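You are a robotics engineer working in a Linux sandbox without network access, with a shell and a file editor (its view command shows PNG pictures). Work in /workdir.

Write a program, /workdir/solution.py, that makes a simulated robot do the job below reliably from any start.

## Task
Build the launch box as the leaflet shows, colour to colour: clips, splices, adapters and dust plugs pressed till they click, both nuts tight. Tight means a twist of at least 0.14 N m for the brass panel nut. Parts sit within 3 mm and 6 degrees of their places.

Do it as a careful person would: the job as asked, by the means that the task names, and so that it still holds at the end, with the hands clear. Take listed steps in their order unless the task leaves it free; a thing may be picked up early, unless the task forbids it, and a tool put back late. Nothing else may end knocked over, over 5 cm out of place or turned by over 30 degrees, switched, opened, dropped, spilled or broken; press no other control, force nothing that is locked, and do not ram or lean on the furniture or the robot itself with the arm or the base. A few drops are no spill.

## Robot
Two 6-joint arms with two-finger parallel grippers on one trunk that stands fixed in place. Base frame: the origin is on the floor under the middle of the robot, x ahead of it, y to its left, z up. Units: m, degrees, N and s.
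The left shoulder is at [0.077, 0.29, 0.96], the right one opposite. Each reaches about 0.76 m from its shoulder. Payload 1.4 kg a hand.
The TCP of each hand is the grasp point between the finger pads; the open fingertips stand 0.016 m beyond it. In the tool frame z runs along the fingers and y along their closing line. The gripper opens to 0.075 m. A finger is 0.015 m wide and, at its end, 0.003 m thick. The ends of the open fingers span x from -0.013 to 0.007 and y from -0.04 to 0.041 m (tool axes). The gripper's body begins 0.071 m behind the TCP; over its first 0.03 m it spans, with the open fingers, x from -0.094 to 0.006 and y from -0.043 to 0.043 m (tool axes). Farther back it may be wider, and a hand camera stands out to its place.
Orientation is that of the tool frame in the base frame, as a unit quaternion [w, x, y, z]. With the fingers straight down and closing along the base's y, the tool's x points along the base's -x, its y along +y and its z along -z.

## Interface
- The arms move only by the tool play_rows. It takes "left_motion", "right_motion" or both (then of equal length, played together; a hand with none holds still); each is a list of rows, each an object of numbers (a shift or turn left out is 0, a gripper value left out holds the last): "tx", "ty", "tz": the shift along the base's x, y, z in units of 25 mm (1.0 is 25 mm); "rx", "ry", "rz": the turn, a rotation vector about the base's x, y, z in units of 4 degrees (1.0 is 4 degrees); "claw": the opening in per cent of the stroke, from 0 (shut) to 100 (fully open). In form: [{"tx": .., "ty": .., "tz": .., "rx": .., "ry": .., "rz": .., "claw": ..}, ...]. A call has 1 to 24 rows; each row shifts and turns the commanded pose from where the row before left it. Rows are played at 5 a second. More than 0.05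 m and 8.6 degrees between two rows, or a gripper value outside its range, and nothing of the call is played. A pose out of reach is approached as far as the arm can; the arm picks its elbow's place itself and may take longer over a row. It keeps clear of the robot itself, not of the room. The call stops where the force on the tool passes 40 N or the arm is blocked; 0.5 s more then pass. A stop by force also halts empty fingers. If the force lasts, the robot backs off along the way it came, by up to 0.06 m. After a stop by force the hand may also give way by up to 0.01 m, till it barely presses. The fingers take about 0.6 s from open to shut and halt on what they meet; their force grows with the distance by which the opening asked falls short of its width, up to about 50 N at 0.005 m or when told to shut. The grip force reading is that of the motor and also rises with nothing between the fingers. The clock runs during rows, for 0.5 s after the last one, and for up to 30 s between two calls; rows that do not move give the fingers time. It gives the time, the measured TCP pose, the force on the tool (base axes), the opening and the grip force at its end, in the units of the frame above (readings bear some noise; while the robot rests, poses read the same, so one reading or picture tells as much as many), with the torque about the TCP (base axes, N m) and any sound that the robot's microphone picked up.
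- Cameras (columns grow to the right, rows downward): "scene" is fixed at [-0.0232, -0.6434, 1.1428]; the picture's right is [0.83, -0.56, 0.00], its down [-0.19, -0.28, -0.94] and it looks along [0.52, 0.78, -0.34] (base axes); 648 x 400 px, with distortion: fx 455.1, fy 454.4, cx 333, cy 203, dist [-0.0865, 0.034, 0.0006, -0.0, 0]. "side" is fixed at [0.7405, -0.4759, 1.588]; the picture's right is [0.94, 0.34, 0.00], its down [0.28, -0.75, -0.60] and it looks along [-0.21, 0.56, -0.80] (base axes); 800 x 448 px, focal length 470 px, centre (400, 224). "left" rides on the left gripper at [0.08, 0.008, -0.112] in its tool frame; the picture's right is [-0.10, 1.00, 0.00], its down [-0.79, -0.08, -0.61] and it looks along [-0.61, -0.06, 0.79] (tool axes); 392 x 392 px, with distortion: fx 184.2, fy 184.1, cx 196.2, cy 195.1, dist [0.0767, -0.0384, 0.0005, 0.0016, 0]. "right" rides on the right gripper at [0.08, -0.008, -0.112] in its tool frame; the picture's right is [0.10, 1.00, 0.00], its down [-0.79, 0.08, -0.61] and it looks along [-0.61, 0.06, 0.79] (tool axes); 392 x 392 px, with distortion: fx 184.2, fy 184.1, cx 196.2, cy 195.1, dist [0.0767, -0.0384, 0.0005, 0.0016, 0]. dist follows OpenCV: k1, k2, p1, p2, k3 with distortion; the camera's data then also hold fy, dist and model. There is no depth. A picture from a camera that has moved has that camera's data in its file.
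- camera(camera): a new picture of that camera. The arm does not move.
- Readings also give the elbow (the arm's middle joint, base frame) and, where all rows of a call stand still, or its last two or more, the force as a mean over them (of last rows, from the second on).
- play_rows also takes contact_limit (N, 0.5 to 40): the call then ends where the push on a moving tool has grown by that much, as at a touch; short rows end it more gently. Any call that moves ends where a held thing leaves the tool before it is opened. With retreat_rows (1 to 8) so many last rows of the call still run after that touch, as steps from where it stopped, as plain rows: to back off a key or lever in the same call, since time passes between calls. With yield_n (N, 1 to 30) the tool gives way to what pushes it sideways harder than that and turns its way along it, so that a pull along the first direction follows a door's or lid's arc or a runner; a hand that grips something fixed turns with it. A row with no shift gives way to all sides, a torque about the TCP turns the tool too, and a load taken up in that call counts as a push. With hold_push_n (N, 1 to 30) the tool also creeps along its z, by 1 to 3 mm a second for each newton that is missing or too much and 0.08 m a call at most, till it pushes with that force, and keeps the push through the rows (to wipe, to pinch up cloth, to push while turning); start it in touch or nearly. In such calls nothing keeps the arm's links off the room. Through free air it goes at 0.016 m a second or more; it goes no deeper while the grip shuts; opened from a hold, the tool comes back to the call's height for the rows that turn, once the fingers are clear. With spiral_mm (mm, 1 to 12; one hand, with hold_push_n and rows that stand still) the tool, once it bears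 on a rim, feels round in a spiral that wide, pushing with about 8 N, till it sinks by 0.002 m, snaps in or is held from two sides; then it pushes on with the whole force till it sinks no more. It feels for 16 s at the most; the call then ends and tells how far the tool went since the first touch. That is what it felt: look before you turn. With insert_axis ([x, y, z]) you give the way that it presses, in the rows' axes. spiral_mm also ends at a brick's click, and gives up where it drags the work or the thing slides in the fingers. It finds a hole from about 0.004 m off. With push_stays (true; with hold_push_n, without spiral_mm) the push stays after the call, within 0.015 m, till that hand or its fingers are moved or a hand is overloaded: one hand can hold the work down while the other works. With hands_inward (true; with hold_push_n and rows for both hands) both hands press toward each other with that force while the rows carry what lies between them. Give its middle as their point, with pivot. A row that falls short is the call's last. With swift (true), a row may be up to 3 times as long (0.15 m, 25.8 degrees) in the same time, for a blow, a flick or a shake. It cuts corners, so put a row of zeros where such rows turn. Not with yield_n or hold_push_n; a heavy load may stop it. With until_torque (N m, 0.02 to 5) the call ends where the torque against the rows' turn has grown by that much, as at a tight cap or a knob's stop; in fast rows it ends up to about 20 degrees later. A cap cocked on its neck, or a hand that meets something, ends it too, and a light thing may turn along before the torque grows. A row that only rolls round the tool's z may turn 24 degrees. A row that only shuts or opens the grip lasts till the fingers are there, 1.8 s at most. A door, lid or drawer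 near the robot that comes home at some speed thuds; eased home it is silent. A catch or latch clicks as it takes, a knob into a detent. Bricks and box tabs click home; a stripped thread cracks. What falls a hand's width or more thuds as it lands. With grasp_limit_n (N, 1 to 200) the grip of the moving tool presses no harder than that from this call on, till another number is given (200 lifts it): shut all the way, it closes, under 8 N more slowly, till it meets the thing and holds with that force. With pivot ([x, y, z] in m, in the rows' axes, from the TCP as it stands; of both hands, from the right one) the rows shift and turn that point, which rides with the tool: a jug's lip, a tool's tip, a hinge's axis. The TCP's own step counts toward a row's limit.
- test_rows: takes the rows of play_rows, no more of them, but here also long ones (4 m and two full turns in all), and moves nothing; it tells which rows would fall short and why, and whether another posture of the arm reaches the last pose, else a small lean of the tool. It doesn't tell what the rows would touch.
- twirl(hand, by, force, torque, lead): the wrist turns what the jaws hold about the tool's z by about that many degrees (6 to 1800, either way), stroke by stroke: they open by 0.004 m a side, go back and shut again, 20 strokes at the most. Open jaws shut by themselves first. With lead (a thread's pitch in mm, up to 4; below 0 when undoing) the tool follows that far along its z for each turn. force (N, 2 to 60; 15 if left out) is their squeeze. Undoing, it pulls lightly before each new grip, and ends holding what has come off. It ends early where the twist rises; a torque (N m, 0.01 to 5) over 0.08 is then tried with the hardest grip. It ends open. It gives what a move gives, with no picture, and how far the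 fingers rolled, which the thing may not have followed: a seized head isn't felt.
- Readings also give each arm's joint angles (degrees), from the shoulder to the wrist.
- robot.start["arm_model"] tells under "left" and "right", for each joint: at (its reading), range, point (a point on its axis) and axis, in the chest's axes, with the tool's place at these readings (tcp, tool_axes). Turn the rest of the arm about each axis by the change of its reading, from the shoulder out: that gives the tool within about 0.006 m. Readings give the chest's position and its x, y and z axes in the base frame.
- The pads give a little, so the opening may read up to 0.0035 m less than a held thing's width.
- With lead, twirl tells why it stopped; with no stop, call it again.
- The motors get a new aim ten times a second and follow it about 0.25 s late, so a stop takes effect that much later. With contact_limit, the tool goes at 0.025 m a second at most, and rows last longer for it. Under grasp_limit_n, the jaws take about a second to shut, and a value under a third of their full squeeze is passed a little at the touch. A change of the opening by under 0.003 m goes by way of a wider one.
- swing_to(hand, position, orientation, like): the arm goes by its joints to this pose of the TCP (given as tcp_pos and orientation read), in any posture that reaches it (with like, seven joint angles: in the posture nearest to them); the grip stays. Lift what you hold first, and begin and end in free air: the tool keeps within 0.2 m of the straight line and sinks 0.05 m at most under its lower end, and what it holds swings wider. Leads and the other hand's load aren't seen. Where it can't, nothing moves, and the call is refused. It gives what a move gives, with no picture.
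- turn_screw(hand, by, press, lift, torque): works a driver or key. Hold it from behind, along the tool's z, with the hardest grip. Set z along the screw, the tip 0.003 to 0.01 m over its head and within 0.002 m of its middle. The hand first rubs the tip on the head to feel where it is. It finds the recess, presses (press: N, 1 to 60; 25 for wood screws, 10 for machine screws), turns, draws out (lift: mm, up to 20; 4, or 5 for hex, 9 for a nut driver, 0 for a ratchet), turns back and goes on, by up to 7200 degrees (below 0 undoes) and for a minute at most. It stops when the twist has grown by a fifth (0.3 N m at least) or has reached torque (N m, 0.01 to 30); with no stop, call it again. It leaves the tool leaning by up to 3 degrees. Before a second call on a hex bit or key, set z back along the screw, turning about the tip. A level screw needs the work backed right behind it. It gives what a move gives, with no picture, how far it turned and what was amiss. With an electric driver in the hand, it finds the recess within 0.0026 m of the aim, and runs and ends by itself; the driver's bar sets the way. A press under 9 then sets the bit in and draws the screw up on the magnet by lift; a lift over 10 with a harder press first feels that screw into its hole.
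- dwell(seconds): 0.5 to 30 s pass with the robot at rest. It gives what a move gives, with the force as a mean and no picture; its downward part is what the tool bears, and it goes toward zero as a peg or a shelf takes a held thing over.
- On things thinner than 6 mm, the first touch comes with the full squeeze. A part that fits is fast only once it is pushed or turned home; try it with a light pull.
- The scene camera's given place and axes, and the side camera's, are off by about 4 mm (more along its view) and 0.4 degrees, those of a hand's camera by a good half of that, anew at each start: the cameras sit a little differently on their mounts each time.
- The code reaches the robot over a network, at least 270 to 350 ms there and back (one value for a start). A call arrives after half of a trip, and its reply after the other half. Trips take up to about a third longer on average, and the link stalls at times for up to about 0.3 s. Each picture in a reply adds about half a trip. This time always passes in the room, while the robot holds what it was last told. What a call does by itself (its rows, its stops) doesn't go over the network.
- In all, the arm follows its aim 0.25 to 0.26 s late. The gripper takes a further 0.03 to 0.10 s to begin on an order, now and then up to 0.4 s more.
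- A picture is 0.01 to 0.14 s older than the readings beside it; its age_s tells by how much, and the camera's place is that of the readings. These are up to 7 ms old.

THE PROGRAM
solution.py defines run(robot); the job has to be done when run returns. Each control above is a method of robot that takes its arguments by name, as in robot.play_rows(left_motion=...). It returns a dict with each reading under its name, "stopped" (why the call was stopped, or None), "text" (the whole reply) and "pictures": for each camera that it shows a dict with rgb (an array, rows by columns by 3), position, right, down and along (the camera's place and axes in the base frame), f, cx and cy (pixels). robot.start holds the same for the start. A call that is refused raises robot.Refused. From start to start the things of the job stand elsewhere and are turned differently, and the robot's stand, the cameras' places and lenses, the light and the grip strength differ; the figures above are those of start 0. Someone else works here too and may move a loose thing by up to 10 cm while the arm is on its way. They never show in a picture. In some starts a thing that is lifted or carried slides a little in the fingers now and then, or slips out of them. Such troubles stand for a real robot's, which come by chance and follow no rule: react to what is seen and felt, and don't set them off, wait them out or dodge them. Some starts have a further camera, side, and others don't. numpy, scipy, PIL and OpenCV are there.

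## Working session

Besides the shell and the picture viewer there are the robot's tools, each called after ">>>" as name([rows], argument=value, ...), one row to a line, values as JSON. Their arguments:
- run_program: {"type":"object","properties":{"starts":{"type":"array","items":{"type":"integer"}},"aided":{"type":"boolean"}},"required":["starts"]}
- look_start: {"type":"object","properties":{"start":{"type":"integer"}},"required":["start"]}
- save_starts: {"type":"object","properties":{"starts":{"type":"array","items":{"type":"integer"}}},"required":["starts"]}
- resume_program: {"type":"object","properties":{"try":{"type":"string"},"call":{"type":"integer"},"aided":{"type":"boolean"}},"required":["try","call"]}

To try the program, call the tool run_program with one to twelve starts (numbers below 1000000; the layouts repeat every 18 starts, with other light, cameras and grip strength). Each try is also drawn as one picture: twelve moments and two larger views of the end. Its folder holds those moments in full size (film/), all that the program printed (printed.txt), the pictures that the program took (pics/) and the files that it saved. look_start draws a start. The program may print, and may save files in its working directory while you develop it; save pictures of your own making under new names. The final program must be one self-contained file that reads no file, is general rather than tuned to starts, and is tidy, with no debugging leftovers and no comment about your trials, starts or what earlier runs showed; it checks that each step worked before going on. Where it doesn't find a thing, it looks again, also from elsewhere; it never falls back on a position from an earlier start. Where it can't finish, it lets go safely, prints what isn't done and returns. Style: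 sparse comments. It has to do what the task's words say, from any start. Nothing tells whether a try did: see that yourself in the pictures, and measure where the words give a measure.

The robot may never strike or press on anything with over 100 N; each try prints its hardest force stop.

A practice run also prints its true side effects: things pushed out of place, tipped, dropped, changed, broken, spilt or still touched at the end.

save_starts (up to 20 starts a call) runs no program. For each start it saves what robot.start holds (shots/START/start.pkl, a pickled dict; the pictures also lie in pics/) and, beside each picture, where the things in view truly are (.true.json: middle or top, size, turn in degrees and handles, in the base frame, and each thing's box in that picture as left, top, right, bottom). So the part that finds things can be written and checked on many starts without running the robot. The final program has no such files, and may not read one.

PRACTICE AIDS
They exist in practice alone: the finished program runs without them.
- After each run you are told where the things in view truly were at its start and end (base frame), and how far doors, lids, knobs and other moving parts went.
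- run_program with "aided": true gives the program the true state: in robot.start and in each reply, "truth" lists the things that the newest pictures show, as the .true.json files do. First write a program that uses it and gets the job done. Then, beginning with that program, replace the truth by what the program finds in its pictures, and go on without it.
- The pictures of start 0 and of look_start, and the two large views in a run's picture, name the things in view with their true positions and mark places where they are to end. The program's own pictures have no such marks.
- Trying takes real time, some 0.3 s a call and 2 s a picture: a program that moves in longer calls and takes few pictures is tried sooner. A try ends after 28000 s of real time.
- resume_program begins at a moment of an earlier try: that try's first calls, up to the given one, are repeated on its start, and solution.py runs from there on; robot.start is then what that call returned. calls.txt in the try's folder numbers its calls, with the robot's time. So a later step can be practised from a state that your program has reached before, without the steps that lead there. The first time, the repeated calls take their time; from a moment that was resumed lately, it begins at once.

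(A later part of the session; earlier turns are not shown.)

```bash
cd /workdir; cat src/d_world.py
```

```text
# ---------------------------------------------------------------- what stands where

FREE = np.eye(6)
CASE, PANEL = Model(case_solids()), Model(panel_solids())
SHUT_CASE = Model(case_solids(), raised(panel_solids(), LEDGE))
SEATED_PANEL = Model(panel_solids(), raised(case_solids(), -LEDGE))
FORM = dict(SHAPE, case=CASE, panel=PANEL)
KINDS = {RED: ['clip'], ORANGE: ['spool'], PURPLE: ['splice'], WARM: ['spool', 'nut', 'adapter', 'plug'],
         GREEN: ['adapter', 'plug'], TEAL: ['adapter', 'plug'], BLUE: ['adapter', 'plug']}
AREA = dict(spool=2500e-6, clip=500e-6, splice=300e-6, nut=470e-6, adapter=400e-6, plug=200e-6)
BRASS_SATURATION = 0.44
TRAY_FLOOR = 6 * MM
CELL = 0.005
CELLS = np.stack(np.meshgrid(np.arange(0.24, 0.86, CELL), np.arange(-0.52, 0.78, CELL), TABLE), -1)[:, :, 0]


class Thing:
    """A part, the case, the panel or a fixture. Its pose is kept relative to the thing or arm that it is on."""

    def __init__(self, kind, hue=None, T=None, form=None):
        self.kind, self.hue, self.local, self.own_form = kind, hue, T, form
        self.on = None
        self.blobs, self.failed = [], []
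        self.known = False

    @property
    def form(self):
        return self.own_form or FORM[self.kind]

    @property
    def held(self):
        return isinstance(self.on, Arm)

    @property
    def T(self):
        return self.local if self.on is None else (self.on.tool if self.held else self.on.T) @ self.local

    @property
    def centre(self):
        return apply(self.T, self.form.middle)

    @property
    def hull(self):
        return apply(self.T, self.form.hull)

    @property
    def lift(self):
        return self.hull[:, 2].min() - TABLE

    @property
    def girth(self):
        return norm((self.hull - self.centre)[:, :2], axis=1).max()

    def spacing(self, X):
        """How far points are from the thing's footprint."""
        if self.kind in SHAPE:
            return norm(X[..., :2] - self.centre[:2], axis=-1) - self.girth
        d = abs(apply(inv(self.T), X)[..., :2]) - self.form.size[:2] / 2
        return norm(np.maximum(d, 0), axis=-1) + np.minimum(d.max(-1), 0)

    def put(self, T):
        if isinstance(self.on, Thing):
            self.on.put(T @ inv(self.local))
        else:
            self.local = inv(self.on.tool) @ T if self.held else T

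    def doubt(self, kind):
        """How unlike that kind the part's blobs are."""
        if self.known:
            return 0.0 if kind == self.kind else np.inf
        area = np.median([b.area(self.centre) for b in self.blobs])
        brass = np.median([b.saturation for b in self.blobs]) > BRASS_SATURATION
        off_colour = self.hue == WARM and kind != 'spool' and brass != (kind == 'nut')
        return 3 * abs(np.log(area / AREA[kind])) + off_colour + 1 / len(self.blobs)

    def sighted(self, blob, height):
        self.blobs.append(blob)
        centre = triangulate(self.blobs, height)
        self.local = pose(p=centre - self.form.middle)
        self.kind = min(KINDS[self.hue], key=self.doubt)
        self.local = pose(p=centre - self.form.middle)


def triangulate(blobs, height, weight=0.03):
    across = [np.eye(3) - np.outer(b.ray, b.ray) for b in blobs]
    return np.linalg.solve(sum(across) + weight * np.outer(UP, UP),
                           sum(A @ b.eye for A, b in zip(across, blobs)) + weight * height * UP)


def rests(kind, leaning):
    """The orientations in which a part can come to rest, each with the turns to try and a handicap."""
    shape, full = SHAPE[kind], rad(np.arange(0, 360, 22.5))
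    turns = full[:1] if shape.lathed else full[:8]
    if leaning:
        slants = [rot_y(rad(a)) @ rot_z(rad(b)) for a in (35, 130) for b in ([0] if shape.lathed else [0, 90])]
        return [(R, full, 1.5) for R in slants] + [(np.eye(3), turns, 1.4)]
    overturned = [(rot_x(np.pi), turns, 1.35)] if kind in ('nut', 'clip', 'splice') else []
    return [(np.eye(3), turns, 1.0)] + [(R, full, 1.15) for R in shape.sides()] + overturned


def clearance(X, thing, cap):
    near = X[norm(X - thing.centre, axis=1) < thing.form.radius + cap]
    return min(cap, thing.form.distances(apply(inv(thing.T), near)).min()) if len(near) else cap


class Bench:
    """All that is known of the table top."""

    def __init__(self):
        self.case, self.panel = Thing('case'), Thing('panel')
        self.parts, self.fixtures, self.strays = [], [], []
        self.inland = np.zeros(CELLS.shape[:2])

    @property
    def frames(self):
        return [t for t in (self.case, self.panel) if t.local is not None]

    @property
    def things(self):
        return self.frames + self.parts + self.fixtures

    @property
    def loose(self):
        return [p for p in self.parts if p.on is None]

    @property
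    def shut(self):
        return self.panel.on is self.case

    def model(self, frame):
        return frame.form if not self.shut else SHUT_CASE if frame is self.case else SEATED_PANEL

    def on_show(self):
        """The held part and those fitted parts that the panel does not cover."""
        return [p for p in self.parts if p.on and (not self.shut or p.kind in ('nut', 'adapter', 'plug'))]

    def first_hit(self, eye, rays):
        """How far each ray goes before it meets case or panel."""
        return np.min([np.full(len(rays), np.inf)] + [
            f.form.cast(apply(inv(f.T), eye), rays @ f.T[:3, :3])[0] for f in self.frames], axis=0)

    def open_to(self, eye, X, margin):
        return self.first_hit(eye, unit(X - eye)) > norm(X - eye, axis=1) - margin

    def in_plain_sight(self, eye, centre, radius):
        return self.open_to(eye, centre + radius * np.r_[[[0, 0, 0]], FREE[:2, :3], -FREE[:2, :3]], radius).all()

    # ------------------------------------------------------------ case and panel

    def marks(self, frame):
        if frame is self.panel:
            return [(CLASS[k], c) for _, c, _, k in PANEL.paint]
        wound = {p.hue for p in self.parts if p.on is self.case and p.kind == 'spool'}
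        return [(CLASS[k], np.array([x, y, 30 if CLASS[k] in wound else 9]) * MM) for k, (x, y) in HUBS.items()]

    def guesses(self, view, frame):
        """Poses of the frame that put its coloured marks on blobs."""
        marks, z = self.marks(frame), TABLE if frame.local is None else frame.T[2, 3]
        blobs = {hue: view.blobs(hue)[:6] for hue, _ in marks}
        out = []
        for (hue_a, a), (hue_b, b) in itertools.combinations(marks, 2):
            for A, B in itertools.product(blobs[hue_a], blobs[hue_b]):
                A, B = A.at_height(z + a[2]), B.at_height(z + b[2])
                if norm(b - a) > 0.07 and abs(norm((B - A)[:2]) / norm((b - a)[:2]) - 1) < 0.16:
                    R = rot_z(bearing(B - A) - bearing(b - a))
                    T = pose(R, (A + B) / 2 - R @ (a + b) / 2)
                    uv = np.int32(np.clip(view.pixel(apply(T, [c for _, c in marks])) + 0.5, 0, view.size - 1))
                    hits = np.mean(view.colours[uv[:, 1], uv[:, 0]] == [hue for hue, _ in marks])
                    if hits >= 0.5 or frame is self.case:
                        out.append((hits, T))
        return [T for _, T in sorted(out, key=lambda o: -o[0])[:4]]

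    def spot(self, view, frame, spread, least=130, search=True):
        """The frame's pose in the camera's frame, the share of its edges met, and the information on it."""
        model, camera = self.model(frame), inv(view.T)
        pieces = [apply(p.T, np.vstack(rings(s))) for p in self.on_show() for s in p.form.solids]
        if frame is self.case and not self.shut and self.panel.local is not None and self.panel.lift > 0.02:
            pieces.append(self.panel.hull)
        view.hidden = view.hand | view.covered(pieces, 3)
        fits = [(None, 0.0, None)]
        if frame.local is not None:
            fits.append(fit_edges(view, model, camera @ frame.T, (6, 4, 2.5, 2), spread, least))
        if search and fits[-1][1] < 0.7 and not (self.shut and frame is self.case):
            for T, turn in itertools.product(self.guesses(view, frame), rad([0, -7, 7])):
                if fits[-1][1] < 0.7:
                    fits.append(fit_edges(view, model, camera @ T @ pose(rot_z(turn)), (9, 6, 4, 2.5, 2),
                                          np.maximum(spread, [0.02, 0.02, 0, 0, 0, 0.1]), max(least, 130)))
        return max(fits, key=lambda f: f[1])

    def track(self, view, frame, **options):
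        """Updates where the frame stands; returns its pose as this view has it, or None."""
        M, score, _ = self.spot(view, frame, [5 * MM, 5 * MM, 1.5 * MM, rad(0.4), rad(0.4), rad(2)], **options)
        if score < 0.58:
            return None
        T = view.T @ M
        frame.put(flat(T[0, 3], T[1, 3], yaw_of(T), TABLE if frame.local is None else frame.T[2, 3]))
        return T

    def calibrate(self, view):
        """Feeds the view's sightings of case and panel to the rig; tells whether one was taken."""
        rig, taken = view.arm.rig, False
        for frame in (self.case, self.panel):
            M, score, information = self.spot(view, frame, [0.02] * 3 + [0.08] * 3)
            if score < 0.62 or norm(M[:3, 3]) > 0.42:
                continue
            T = view.T @ M
            fits = frame.local is not None and rig.update(view, frame.kind, M, information)
            if not fits and (frame.local is None or score > 0.7 and norm(gap(frame.T, T)[:2]) > 0.015):
                rig.reset(frame.kind, T)
                fits = rig.update(view, frame.kind, M, information)
            if fits:
                frame.put(rig.place(frame.kind))
                view.arm.locate(view)
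                taken = True
        return taken

    # ------------------------------------------------------------ the table

    def chart(self, views):
        """Finds the table's extent and the white things on it: trays and the leaflet."""
        seen, grey, white = np.zeros((3,) + CELLS.shape[:2])
        for view in views:
            uv = view.pixel(CELLS)
            view.hidden = view.hand | view.covered([t.hull for t in self.frames], 3)
            shown = view.shows(uv) & (norm(CELLS - view.T[:3, 3], axis=-1) < 0.45)
            shown &= (CELLS - view.T[:3, 3]) @ view.T[:3, 2] > 0.05
            uv = np.int32(uv[shown] + 0.5)
            rgb = cv2.blur(view.balanced, (3, 3))[uv[:, 1], uv[:, 0]]
            light, saturation = rgb.mean(1), hue_saturation(rgb)[1]
            light /= np.percentile(np.r_[light[saturation < 0.2], 100], 35)
            seen[shown] += 1
            grey[shown] += (saturation < 0.13) & (light < 1.5)
            white[shown] += (saturation < 0.25) & (light > 1.5)
        self.fixtures = []
        white = cv2.morphologyEx(np.uint8(white > 0.5 * seen), cv2.MORPH_CLOSE, np.ones((3, 3), np.uint8))
        for contour in cv2.findContours(white, cv2.RETR_EXTERNAL, cv2.CHAIN_APPROX_NONE)[0]:
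            X = CELLS[contour[:, 0, 1], contour[:, 0, 0], :2]
            if cv2.contourArea(contour) * CELL ** 2 > 0.002:
                (x, y), (dx, dy), turn = cv2.minAreaRect(np.float32(X / MM))
                if X[:, 0].max() > 0.8:
                    kind, solids = 'leaflet', [box(0, 0, 0, 50, dx + 5, dy + 5)]
                else:
                    kind, solids = 'tray', [box(0, 0, 0, 6, dx + 4, dy + 4), box(0, 0, 0, 15, dx - 12, dy - 12)]
                self.fixtures.append(Thing(kind, T=flat(x * MM, y * MM, rad(turn)), form=Solids(solids)))
        top = (grey > 0.6 * seen) | np.any([t.spacing(CELLS) < 0.015 for t in self.things], axis=0)
        top = cv2.morphologyEx(np.uint8(top), cv2.MORPH_OPEN, np.ones((9, 9), np.uint8))
        contour = max(cv2.findContours(top, cv2.RETR_EXTERNAL, cv2.CHAIN_APPROX_SIMPLE)[0], key=cv2.contourArea)
        top = cv2.fillConvexPoly(np.zeros_like(top), cv2.convexHull(contour), 1) * (CELLS[..., 0] > 0.3)
        self.inland = cv2.distanceTransform(np.pad(top, 1), cv2.DIST_L2, 5)[1:-1, 1:-1] * CELL

    def from_edge(self, X):
        ij = np.int32(np.clip((X - CELLS[0, 0])[..., 1::-1] / CELL + 0.5, 0, np.array(self.inland.shape) - 1))
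        return self.inland[ij[..., 0], ij[..., 1]]

    # ------------------------------------------------------------ small parts

    def paint(self, view, hue, but=None):
        """Where this colour shows without there being a loose part."""
        pieces = [p.hull for p in self.on_show() if p.hue == hue and p is not but]
        for frame in self.frames:
            marks = frame.form.paint[:1] if self.shut and frame is self.case else frame.form.paint
            pieces += [apply(frame.T, np.vstack(rings(s))) for s in marks if CLASS[s[3]] == hue]
        return view.covered(pieces, 4)

    def height_for(self, blob):
        """The likely height of a blob's middle."""
        on_panel = self.shut and self.case.spacing(blob.at_height(TABLE + 0.06)) < 0
        return TABLE + (0.06 if on_panel else 0.01)

    def in_print(self, X):
        return any(t.kind == 'leaflet' and t.spacing(X) < -4 * MM for t in self.fixtures)

    def notice(self, view):
        """Adds the loose parts that the view shows and forgets those that it shows to be gone."""
        eye = view.T[:3, 3]
        for hue in HUES:
            loose, met = [p for p in self.loose if p.hue == hue], []
            paint = self.paint(view, hue)
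            for blob in view.blobs(hue, paint):
                part = min(loose, key=lambda p: blob.miss(p.centre) - p.form.radius, default=None)
                if part is None or blob.miss(part.centre) > part.form.radius + 7 * MM:
                    X = blob.at_height(self.height_for(blob))
                    plausible = (blob.whole and 0.27 < X[0] < 0.8 and -0.46 < X[1] < 0.74 and norm(X - eye) < 0.42
                                 and 90e-6 < blob.area(X) < 5000e-6 and not self.in_print(X)
                                 and not any(k == hue and blob.miss(Y) < 0.012 for k, Y in self.strays))
                    if not plausible:
                        continue
                    part = Thing(KINDS[hue][0], hue)
                    loose.append(part)
                    self.parts.append(part)
                if part not in met and not part.known and blob.whole:
                    part.sighted(blob, self.height_for(blob))
                met.append(part)
            for part in loose:
                if self.in_print(part.centre) or part not in met and self.surely_gone(view, part, paint):
                    self.parts.remove(part)

    def surely_gone(self, view, part, paint):
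        eye, place = view.T[:3, 3], view.covered([part.hull], 2)
        screen = view.covered([t.hull for t in self.things if t.held], 3)
        return (norm(part.centre - eye) < 0.34 and view.shows(view.pixel(part.hull), 6).all() and place.any()
                and not (view.hand | screen | paint | (view.colours > 0))[place].any()
                and self.in_plain_sight(eye, part.centre, 6 * MM))

    def blob_of(self, view, part):
        centre, radius = part.centre, part.form.radius
        near = [b for b in view.blobs(part.hue, self.paint(view, part.hue, part)) if b.miss(centre) < radius + 7 * MM]
        return max(near, key=lambda b: b.angle * np.exp(-(b.miss(centre) / radius) ** 2), default=None)

    def patch(self, view, part, centre, radius):
        eye, screened = view.T[:3, 3], view.fingers.copy()
        if not part.held and not self.in_plain_sight(eye, centre, radius):
            v, u = np.nonzero(view.covered([centre + radius * np.r_[np.eye(3), -np.eye(3)] * 1.8]))
            near = self.first_hit(eye, view.rays(np.c_[u, v]) @ view.T[:3, :3].T) < norm(centre - eye) - radius
            screened[v[near], u[near]] = True
        others = [p.hull for p in self.loose if p.hue == part.hue and p is not part]
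        return Patch(view, part.hue, centre, radius, screened, self.paint(view, part.hue, part) | view.covered(others, 3))

    def identify(self, part, views):
        """Finds a part's kind and pose from two views; False if they show no such part."""
        blobs = [self.blob_of(view, part) for view in views]
        if None in blobs:
            return False
        X = triangulate(blobs, part.centre[2], 0.003)
        if max(b.miss(X) for b in blobs) > 5 * MM:
            return False
        big = np.mean([b.area(X) for b in blobs]) > 1000e-6
        kinds = KINDS[part.hue]
        if part.hue == WARM:
            brass = np.mean([b.saturation for b in blobs]) > BRASS_SATURATION
            kinds = ['spool'] if big else ['nut'] if brass else ['adapter', 'plug']
        patches = [self.patch(view, part, X, max(SHAPE[k].radius for k in kinds) + 3 * MM) for view in views]
        fits = []
        for leaning, kind in itertools.product((False, True), kinds):
            if leaning and (big or min(f[0] for f in fits) < 0.05):
                break
            shape, freedom = SHAPE[kind], list(range(6)) if leaning else [0, 1, 2, 5]
            for R, turns, handicap in rests(kind, leaning):
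                trials = [pose(rot_z(a) @ R, X - rot_z(a) @ R @ shape.middle) for a in turns]
                T = min(trials, key=lambda T: sum(np.sum(p.misfit(shape, T) ** 2) for p in patches))
                T, cost = fit_part(shape, patches, T, FREE[freedom], np.repeat([0.01, 0.5], 3)[freedom], 4 + 3 * leaning)
                fits.append((cost * handicap, kind, T))
        cost, kind, T = min(fits, key=lambda f: f[0])
        if cost > 0.35:
            return False
        part.kind, part.local, part.known = kind, T, True
        self.ground(part)
        return True

    def ground(self, part):
        """Sets a part down on the table or on a tray unless something else may bear it."""
        under = [t for t in self.things if t is not part and t.spacing(part.centre) < 3 * MM]
        on_tray = any(t.kind == 'tray' and t.spacing(part.centre) < -6 * MM for t in under)
        floor = TRAY_FLOOR if on_tray else 0.0
        if not under or part.lift < floor + 2.5 * MM:
            part.put(shifted(part.T, UP * (floor - part.lift)))

    def refit(self, view, part, rise=0.3, turns=(UP,)):
        """Corrects a part's pose across the line of sight; rise weighs height against place. False: not there."""
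        blob = self.blob_of(view, part)
        if blob is None:
            return False
        T, ray = part.T, unit(part.centre - view.T[:3, 3])
        side = unit(np.cross(UP, ray))
        ways = np.array([side, unit(np.cross(ray, side) * [1, 1, rise ** 2])])
        if blob.whole and blob.miss(part.centre) > 4 * MM + 0.1 * part.form.radius:
            steps = np.linalg.solve(np.column_stack([*ways, -blob.ray]), blob.eye - part.centre)
            T = shifted(T, steps[:2] @ ways)
        turns = [a for a in turns if not part.form.lathed or abs(a @ T[:3, 2]) < 0.9]
        freedom = [np.r_[w, 0, 0, 0] for w in ways] + [np.r_[0, 0, 0, a] for a in turns]
        patch = self.patch(view, part, apply(T, part.form.middle), part.form.radius + 4 * MM)
        T, cost = fit_part(part.form, [patch], T, freedom, [0.01] * 2 + [0.2] * len(turns))
        if cost < 0.3:
            part.put(T)
        return cost < 0.3
```

```bash
cd /workdir; cat src/e_plan.py
```

```text
# ---------------------------------------------------------------- where to look from and how to get there

def viewpoints(bench, arm, target, distances, unlike=None):
    """Poses from which the hand camera sees the target clear of the hand, the best first."""
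    ahead, options = bearing(target - arm.base), []
    for turn, pitch, gaze, distance in itertools.product(rad([0, -45, 45, -90, 90]), rad(range(-20, 51, 10)),
                                                         rad([2, 16]), distances):
        R = downward(ahead + turn, pitch)
        sight = R @ [-np.sin(gaze), 0, np.cos(gaze)]
        T = pose(R, target - distance * sight - R @ arm.camera[:3, 3])
        q = inverse(arm.side, T)
        apart = np.pi if unlike is None else norm(aligning(sight, unit(target - unlike.T[:3, 3])))
        if slack(q) > 6 and T[2, 3] > TABLE + 0.06 and apart > rad(12):
            cost = distance / 0.05 + (np.arccos(-sight[2]) / rad(22)) ** 2 + abs(q - arm.q).max() / rad(100)
            options.append((cost + max(0.0, 28 - np.degrees(apart)) / 2, T))
    for _, T in sorted(options, key=lambda o: o[0]):
        X = apply(T, hand_points(STROKE))
        if (slack(arm.solve(T)) > 2 and all(clearance(X, t, 0.03) > 0.025 for t in bench.things)
                and bench.in_plain_sight(apply(T, arm.camera[:3, 3]), target, 0.012)):
            yield T


def calibration_poses(arm, target, count, rng):
    """Poses with widely different wrist angles that all show the target."""
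    out = []
    for _ in range(20000):
        R = rot(rad(rng.normal(0, 16, 3)) * [1, 1, 0]) @ downward(rng.uniform(-np.pi, np.pi))
        sight = R @ arm.camera[:3, :3] @ unit(np.array([rng.uniform(-0.5, 0.5), rng.uniform(-0.65, -0.25), 1]))
        T = pose(R, target - rng.uniform(0.2, 0.3) * sight - R @ arm.camera[:3, 3])
        q = inverse(arm.side, T)
        if slack(q) > 10 and R[2, 2] < -0.75 and 0.86 < T[2, 3] < 0.97 and 0.3 < T[0, 3] < 0.62:
            out.append((q[5], T))
            if len(out) == 5 * count:
                break
    return [T for _, T in sorted(out, key=lambda o: o[0] * np.sign(0.01 - arm.q[5]))[2::5]]


def outline(thing):
    """Points all over a thing's underside, in its own frame."""
    if thing.kind in SHAPE:
        return thing.form.hull
    x, y = (np.linspace(-s / 2, s / 2, int(s / 0.02) + 2) for s in thing.form.size[:2])
    return np.array(list(itertools.product(x, y, [0.0])))


def route(bench, arm, goal, opening):
    """Joint vectors that lead to the goal over everything on the table."""
    end = arm.solve(goal)
    if slack(end) < 0:
        raise Trouble('a pose is out of reach')
    X = hand_points(opening)[::3]
    if arm.load:
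        X = np.r_[X, apply(arm.load.local, outline(arm.load))]

    def line(a, b):
        return list(np.linspace(a, b, int(abs((b - a) / rad([5, 6, 8, 8, 10, 20])).max()) + 2))

    def farthest(path):
        return max(apply(arm.tool_at(q, 0), X)[:, 0].max() for q in path)

    path = line(arm.q, end)
    if farthest(path) > max(0.67, farthest([arm.q, end]) + 0.01):
        via = np.r_[(arm.q[0] + end[0]) / 2, rad([40, 90, 50]), (arm.q[4:] + end[4:]) / 2]
        path = min(path, line(arm.q, via) + line(via, end)[1:], key=farthest)
    lifts = []
    for q in path:
        Y = apply(arm.tool_at(q, 0), X)
        floor = np.full(len(Y), TABLE + (0.11 if bench.case.local is None else 0.05))
        if bench.case.local is not None and not bench.case.held:
            floor[bench.case.spacing(Y) < 0.035] = TABLE + (0.1 if bench.shut else 0.08)
        lifts.append(max(0.0, (floor + (0.012 if arm.weight else 0) - Y[:, 2]).max()))
    stops = []
    for i, q in enumerate(path):
        lift = max(lifts[max(i - 1, 0):i + 2])
        high = inverse(arm.side, shifted(forward(arm.side, q), UP * lift))
        stops.append(high if slack(high) > 1 else q + FREE[1] * lift / tool_jacobian(arm.side, q)[2, 1])
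    return stops + [end]


# ---------------------------------------------------------------- the leaflet's steps

Step = namedtuple('Step', 'name kind hue frame seat')
# How far above its seat a part first meets it, and how far off it may be then (mm).
ENTRY = dict(spool=23.2, clip=7.8, splice=3, panel=8, nut=5.5, adapter=11, plug=7.6)
PLAY = dict(spool=0.9, clip=1.0, splice=1.5, panel=1.0, nut=1.1, adapter=0.7, plug=0.7)
STROKE_START, STROKE_ANGLE = rad(-97), rad(205)


def leaflet():
    def at(xy, z):
        return pose(p=np.array([*xy, z]) * MM)

    return ([Step(f'{k} spool', 'spool', CLASS[k], 'case', at(xy, 4)) for k, xy in HUBS.items()]
            + [Step(f'clip on the {k} spool', 'clip', RED, 'case', at(xy, 30.5)) for k, xy in HUBS.items()]
            + [Step(f'splice {i + 1}', 'splice', PURPLE, 'case', at(xy, 16.5)) for i, xy in enumerate(CRADLES)]
            + [Step('panel', 'panel', None, 'case', at((0, 0), LEDGE))]
            + [Step(f'nut {i + 1}', 'nut', WARM, 'case', at(xy, 52.5)) for i, xy in enumerate(STUDS)]
            + [Step(f'{k} adapter', 'adapter', CLASS[k], 'panel', at(xy, -9)) for k, xy in PORTS.items()]
            + [Step(f'{k} dust plug', 'plug', CLASS[k], 'panel', at(xy, 9)) for k, xy in PORTS.items()])


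STEPS = leaflet()
PANEL_STEP = next(s for s in STEPS if s.kind == 'panel')


# ---------------------------------------------------------------- grasps and places

# Where the fingertips go (mm), the axis along which they close (None: any), width, length and a cost.
Hold = namedtuple('Hold', 'point axis width length cost')
HOLDS = dict(
    spool=[Hold((0, 0, 16), None, 56, 0, 0)],
    clip=[Hold((0, 0, 3), None, 23.7, 0, 0)],
    nut=[Hold((0, 0, 8), None, 21.2, 0, 0)],
    splice=[Hold((x, 0, 1.5), 1, 6.1, 25, abs(x) / 3) for x in (0, -9, 9)] + [Hold((0, 0, 1.5), 0, 37.8, 6, 3)],
    adapter=[Hold((0, 0, 16), 1, 11.2, 13, 0), Hold((0, 0, 16), 0, 13.1, 11, 1)],
    plug=[Hold((0, 0, 12), 1, 5.7, 11, 0), Hold((0, 0, 12), 0, 11.3, 6, 1.5)],
    panel=[Hold((0, 14, 12), 1, 13.3, 0, 0), Hold((0, 14, 14), 0, 65, 0, 2)],
    case=[Hold((0, y, 32), 1, 3, 0, 0) for y in (-66.5, 66.5)] + [Hold((x, 14, 32), 0, 3, 0, 1) for x in (-101.5, 101.5)])
LYING_HOLD = dict(spool=13, clip=6, nut=12, splice=3, adapter=21, plug=16)
Grasp = namedtuple('Grasp', 'cost tool grip opening width blocker')
Move = namedtuple('Move', 'cost arm grasp goal')


def hand_at(point, yaw, pitch):
    """The tool's pose that has the pads over a point and their lowest corner level with it."""
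    R = downward(yaw, pitch)
    T = pose(R, point - R @ [np.interp(pitch, rad([-25, 0, 45]), [-5 * MM, 0, 6 * MM]), 0, TIP])
    return shifted(T, UP * (point[2] - apply(T, [[-5 * MM, 0, TIP], [6 * MM, 0, TIP]])[:, 2].min()))


def crowding(things, tool, opening):
    """A cost for the hand's nearness to things, and the loose part that is in its way."""
    X = apply(tool, hand_points(opening))
    if X[:, 2].min() < TABLE + 0.5 * MM:
        return np.inf, None
    cost, blocker = 4 * max(0.0, 1 - (X[-len(BODY):, 2].min() - TABLE) / 0.012) ** 2, None
    for thing in things:
        room = clearance(X, thing, 8 * MM)
        cost += 6 * (1 - max(room, 0) / (8 * MM)) ** 2
        if room < 0.5 * MM:
            if thing.on or thing.kind not in SHAPE:
                return np.inf, None
            cost, blocker = cost + 20, thing
    return cost, blocker


def grasps(bench, arm, thing, count, square=False):
    """The cheapest ways to pick a thing up. Square ones close on its faces, a part's with an upright hand."""
    T, small, tilt = thing.T, thing.kind in SHAPE, tilt_of(thing.T)
    pitches = [0] if square and small else rad([0, 10, 20, 28, 36, 43, 48, 53, 57] + [-20, -30, -38] * int(tilt > rad(20)))
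    options = []
    for hold in HOLDS[thing.kind][:1 if square and small else None]:
        point, skews = apply(T, np.array(hold.point) * MM), rad([0, -15, 15, -30, 30] if small and not square else [0])
        if tilt > rad(20):
            point = apply(T, np.array([hold.point[0], 0, LYING_HOLD[thing.kind]]) * MM)
            point[2] = max(point[2] - 4 * MM, TABLE + thing.lift + 1.5 * MM)
        if hold.axis is not None:
            axes = [T[:3, hold.axis]]
        elif np.sin(tilt) > 0.3:
            axes = [unit(np.cross(UP, T[:3, 2]))]
        else:
            axes, skews = [rot_z(bearing(point - arm.base) + a)[:, 1] for a in rad(range(0, 180, 15))], [0]
        for axis, side, skew, pitch in itertools.product(axes, (-1, 1), skews, pitches):
            tool = hand_at(point, bearing(axis) - side * np.pi / 2 + skew, pitch)
            turn = aligning(side * axis, tool[:3, 1])
            cost = hold.cost + (norm(turn) / rad(15)) ** 2 + (pitch / rad(35)) ** 2 + arm.strain(tool)
            cost += 5 * sum(norm(gap(tool, F) / np.repeat([8 * MM, rad(25)], 3)) < 1 for F in thing.failed)
            if cost < np.inf and norm(turn) < rad(40):
                span = (hold.width + hold.length * np.sin(norm(turn))) * MM
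                options.append((cost, tool, inv(tool) @ turned(T, turn, point), span, hold.width * MM))
    others = [t for t in bench.things if t is not thing and (t.kind != 'tray' or thing.lift < 3 * MM)]
    out = []
    for cost, tool, grip, span, width in sorted(options, key=lambda o: o[0])[:3 * count]:
        for opening, extra in ((min(span + 0.016, STROKE), 0), (min(span + 0.009, STROKE), 2)):
            near, blocker = crowding(others, tool, opening)
            if near < np.inf and clearance(apply(tool, hand_points(opening)), thing, MM) > 0.5 * MM:
                out.append(Grasp(cost + near + extra, tool, grip, opening, width, blocker))
            if near < 2:
                break
    return sorted(out, key=lambda g: g.cost)[:count]


def seating(bench, arm, step, grip, width):
    """The cost of the best way round for a part in its seat, and that pose in the seat's frame."""
    F, thing = getattr(bench, step.frame).T, FORM[step.kind]
    turns = [0] if step.kind == 'panel' else range(0, 360, 10 if thing.lathed else 180)
    fitted = [t for t in bench.frames + bench.on_show() if not t.held and t.kind != step.kind or t.on is bench.panel]
    options = []
    for seat in (step.seat @ pose(rot_z(rad(a))) for a in turns):
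        tool = F @ seat @ inv(grip)
        cost = arm.strain(tool) + arm.strain(shifted(tool, UP * (ENTRY[step.kind] * MM + 0.03)))
        if cost < np.inf:
            roll = inverse(arm.side, inv(arm.trunk()) @ tool)[5] - arm.rig.x[5]
            if step.kind == 'nut':
                cost = ((roll - STROKE_START) / rad(5)) ** 2
            else:
                cost += 2 * np.exp(-(roll / rad(35)) ** 2) + norm((apply(tool, arm.camera[:3, 3]) - F[:3, 3])[:2]) / 0.06
            options.append((cost, seat, tool))
    best = np.inf, None
    for cost, seat, tool in sorted(options, key=lambda o: o[0]):
        if cost < best[0]:
            best = min(best, (cost + crowding(fitted, tool, width + 8 * MM)[0], seat), key=lambda o: o[0])
    return best


def direct(bench, arm, thing, step):
    """The best grasp with which the thing can go straight into its seat, or None."""
    if thing.kind in SHAPE and (tilt_of(thing.T) > rad(6) or thing.lift > 3 * MM):
        return None
    options = grasps(bench, arm, thing, 1 if thing.kind in SHAPE else 20, square=True)
    options = [g._replace(cost=g.cost + seating(bench, arm, step, g.grip, g.width)[0]) for g in options]
    return min((g for g in options if g.cost < np.inf), key=lambda g: g.cost, default=None)


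def places(bench, thing, rng, aside):
    """Random places for a thing, as x, y and yaw, with their costs; those of a part are for its middle."""
    base, small, count = shoulder('left'), thing.kind in SHAPE, 4000
    radius, ahead, yaw = rng.uniform([0.33, rad(-65), -np.pi], [0.62, rad(45), np.pi], (count, 3)).T
    if thing is bench.case:
        radius, ahead = rng.uniform([0.37, rad(-35)], [0.44, rad(35)], (count, 2)).T
        yaw = ahead + rng.choice([-0.5, 0.5], count) * np.pi + rng.normal(0, rad(15), count)
    xy = base[:2] + radius[:, None] * np.c_[np.cos(ahead), np.sin(ahead)]

    def laid_out(X):
        Z = (xy @ [1, 1j])[:, None] + np.exp(1j * yaw)[:, None] * (X[:, :2] @ [1, 1j])
        return np.dstack([Z.real, Z.imag, np.full(Z.shape, TABLE)])

    X, girth = (laid_out(np.zeros((1, 3))), thing.girth) if small else (laid_out(outline(thing)), 0.0)
    cost = np.where(bench.from_edge(X).min(1) < girth + (0.025 if small else 0.008), np.inf, 0.0)
    for other in bench.things:
        if other is not thing and not other.on:
            room = other.spacing(X).min(1) - girth
            movable = not small and (other.kind in SHAPE or other is bench.panel)
            cost += np.where(room > 0.015, 0, (12 if other is bench.panel else 3) if movable else np.inf)
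            cost += np.clip(1 - room / (0.055 if other is bench.case else 0.04), 0, 1) ** 2 * (5 if small else 1.5)
    if thing is bench.case:
        seats = np.array([s.seat[:3, 3] for s in STEPS])
        reach = norm((laid_out(seats) - base)[..., :2], axis=2)
        cost += np.exp((reach.max(1) - 0.445) / 0.008) + np.exp((0.345 - reach.min(1)) / 0.008)
        cost += np.clip(0.22 - xy[:, 1], 0, None) / 0.04
    elif small:
        cost += np.where(radius < 0.45, ((radius - 0.39) / 0.06) ** 2, 8 + 30 * (radius - 0.45))
        cost += 3 * (aside & (xy[:, 1] < 0.35))
    else:
        cost += ((radius - 0.48) / 0.1) ** 2
    order = np.argsort(cost)[:min(np.isfinite(cost).sum(), 1200)]
    return np.c_[xy, yaw][order], cost[order]


def tiltings(thing, grasp):
    """Turns about the closing line that are worth making before a thing is set down, each with a cost."""
    T, axis = grasp.tool @ grasp.grip, grasp.tool[:3, 1]
    lean = np.arctan2(np.cross(UP, T[:3, 2]) @ axis, T[2, 2])
    if abs(T[:3, 2] @ axis) > 0.5:
        return [(0.0, 30)]
    if abs(lean) < rad(20):
        return [(-lean, 0)]
    foot = abs(np.cross(axis, T[:3, 2]) @ T[:3, :3])[:2] @ thing.form.half[0, :2]
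    tipping = min(np.arctan2(foot, thing.form.middle[2]), rad(40))
    out = [(np.sign(lean) * share * tipping - lean, 5 * share ** 2) for share in (0, 0.3, 0.6)]
    return out + [(-np.sign(lean) * rad(75), 15) if abs(lean) > rad(135) else (0.0, 15)]


def prospect(bench, worker, thing, goal):
    """A cost for what remains to be done with a thing once it stands at the goal."""
    kept = thing.local, thing.on
    thing.local, thing.on = goal, None
    if thing.kind in SHAPE:
        thing.local = flat(goal[0, 3], goal[1, 3], yaw_of(goal))
        cost = min([8.0] + [0.5 * g.cost for g in grasps(bench, worker, thing, 1, square=True)])
    else:
        grasp = bench.panel.local is not None and not bench.shut and direct(bench, worker, bench.panel, PANEL_STEP)
        cost = min(0.3 * grasp.cost if grasp else np.inf, 5 if thing is bench.case else 14)
    thing.local, thing.on = kept
    return cost


def transfer(bench, worker, holds, thing, rng, aside=False):
    """The best Move for a thing, by a random search over holds (an arm and a grasp) and places."""
    spots, costs = places(bench, thing, rng, aside)
    ways = sorted(((g.cost + extra, arm, g, turn, extra < 10) for arm, g in holds for turn, extra in tiltings(thing, g)),
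                  key=lambda w: w[0])
    others = [t for t in bench.things if t is not thing and (thing.kind in SHAPE or t.kind not in SHAPE)]
    best, looks = Move(np.inf, None, None, None), 0
    for u, v in rng.random((4000 if ways and len(spots) else 0, 2)):
        cost, arm, grasp, turn, upright = ways[int(len(ways) * u ** 1.5)]
        i = int(len(spots) * v ** 2.5)
        cost += costs[i] * (1 if upright else 0.2)
        if cost >= best.cost or looks > 40:
            continue
        R = rot(grasp.tool[:3, 1] * turn) @ grasp.tool[:3, :3] @ grasp.grip[:3, :3]
        R = rot_z(spots[i, 2] - bearing(R[:, 0] if upright else R[:, 2])) @ R
        goal = pose(R, np.r_[spots[i, :2] - (R @ thing.form.middle)[:2], TABLE - (thing.form.hull @ R[2]).min()])
        tool = goal @ inv(grasp.grip)
        cost += arm.strain(tool)
        if not upright:
            home = arm.base - goal[:3, 3]
            cost += (wrap(spots[i, 2] - bearing(home)) / rad(30)) ** 2 + ((norm(home[:2]) - 0.46) / 0.06) ** 2
        if cost < best.cost:
            cost += arm.strain(shifted(tool, UP * 0.04)) + crowding(others, tool, grasp.width + 0.012)[0]
        if cost < best.cost and upright:
            cost, looks = cost + prospect(bench, worker, thing, goal), looks + 1
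        if cost < best.cost:
            best = Move(cost, arm, grasp, goal)
    if best.arm is None:
        raise Trouble(f'no way to move the {thing.kind}')
    return best


def next_offset(tried, play):
    """The offset most likely to find a hole that was missed at those tried (mm)."""
    grid = np.mgrid[-3:3.1:0.25, -3:3.1:0.25].reshape(2, -1).T
    belief = (1 + norm(grid, axis=1) ** 2 / 2) ** -2.5
    for miss in tried:
        belief *= 1 - 0.9 * np.exp(-(norm(grid - miss, axis=1) / play) ** 4)
    return grid[np.argmax(np.exp(-(norm(grid[:, None] - grid, axis=2) / play) ** 2) @ belief)]
```

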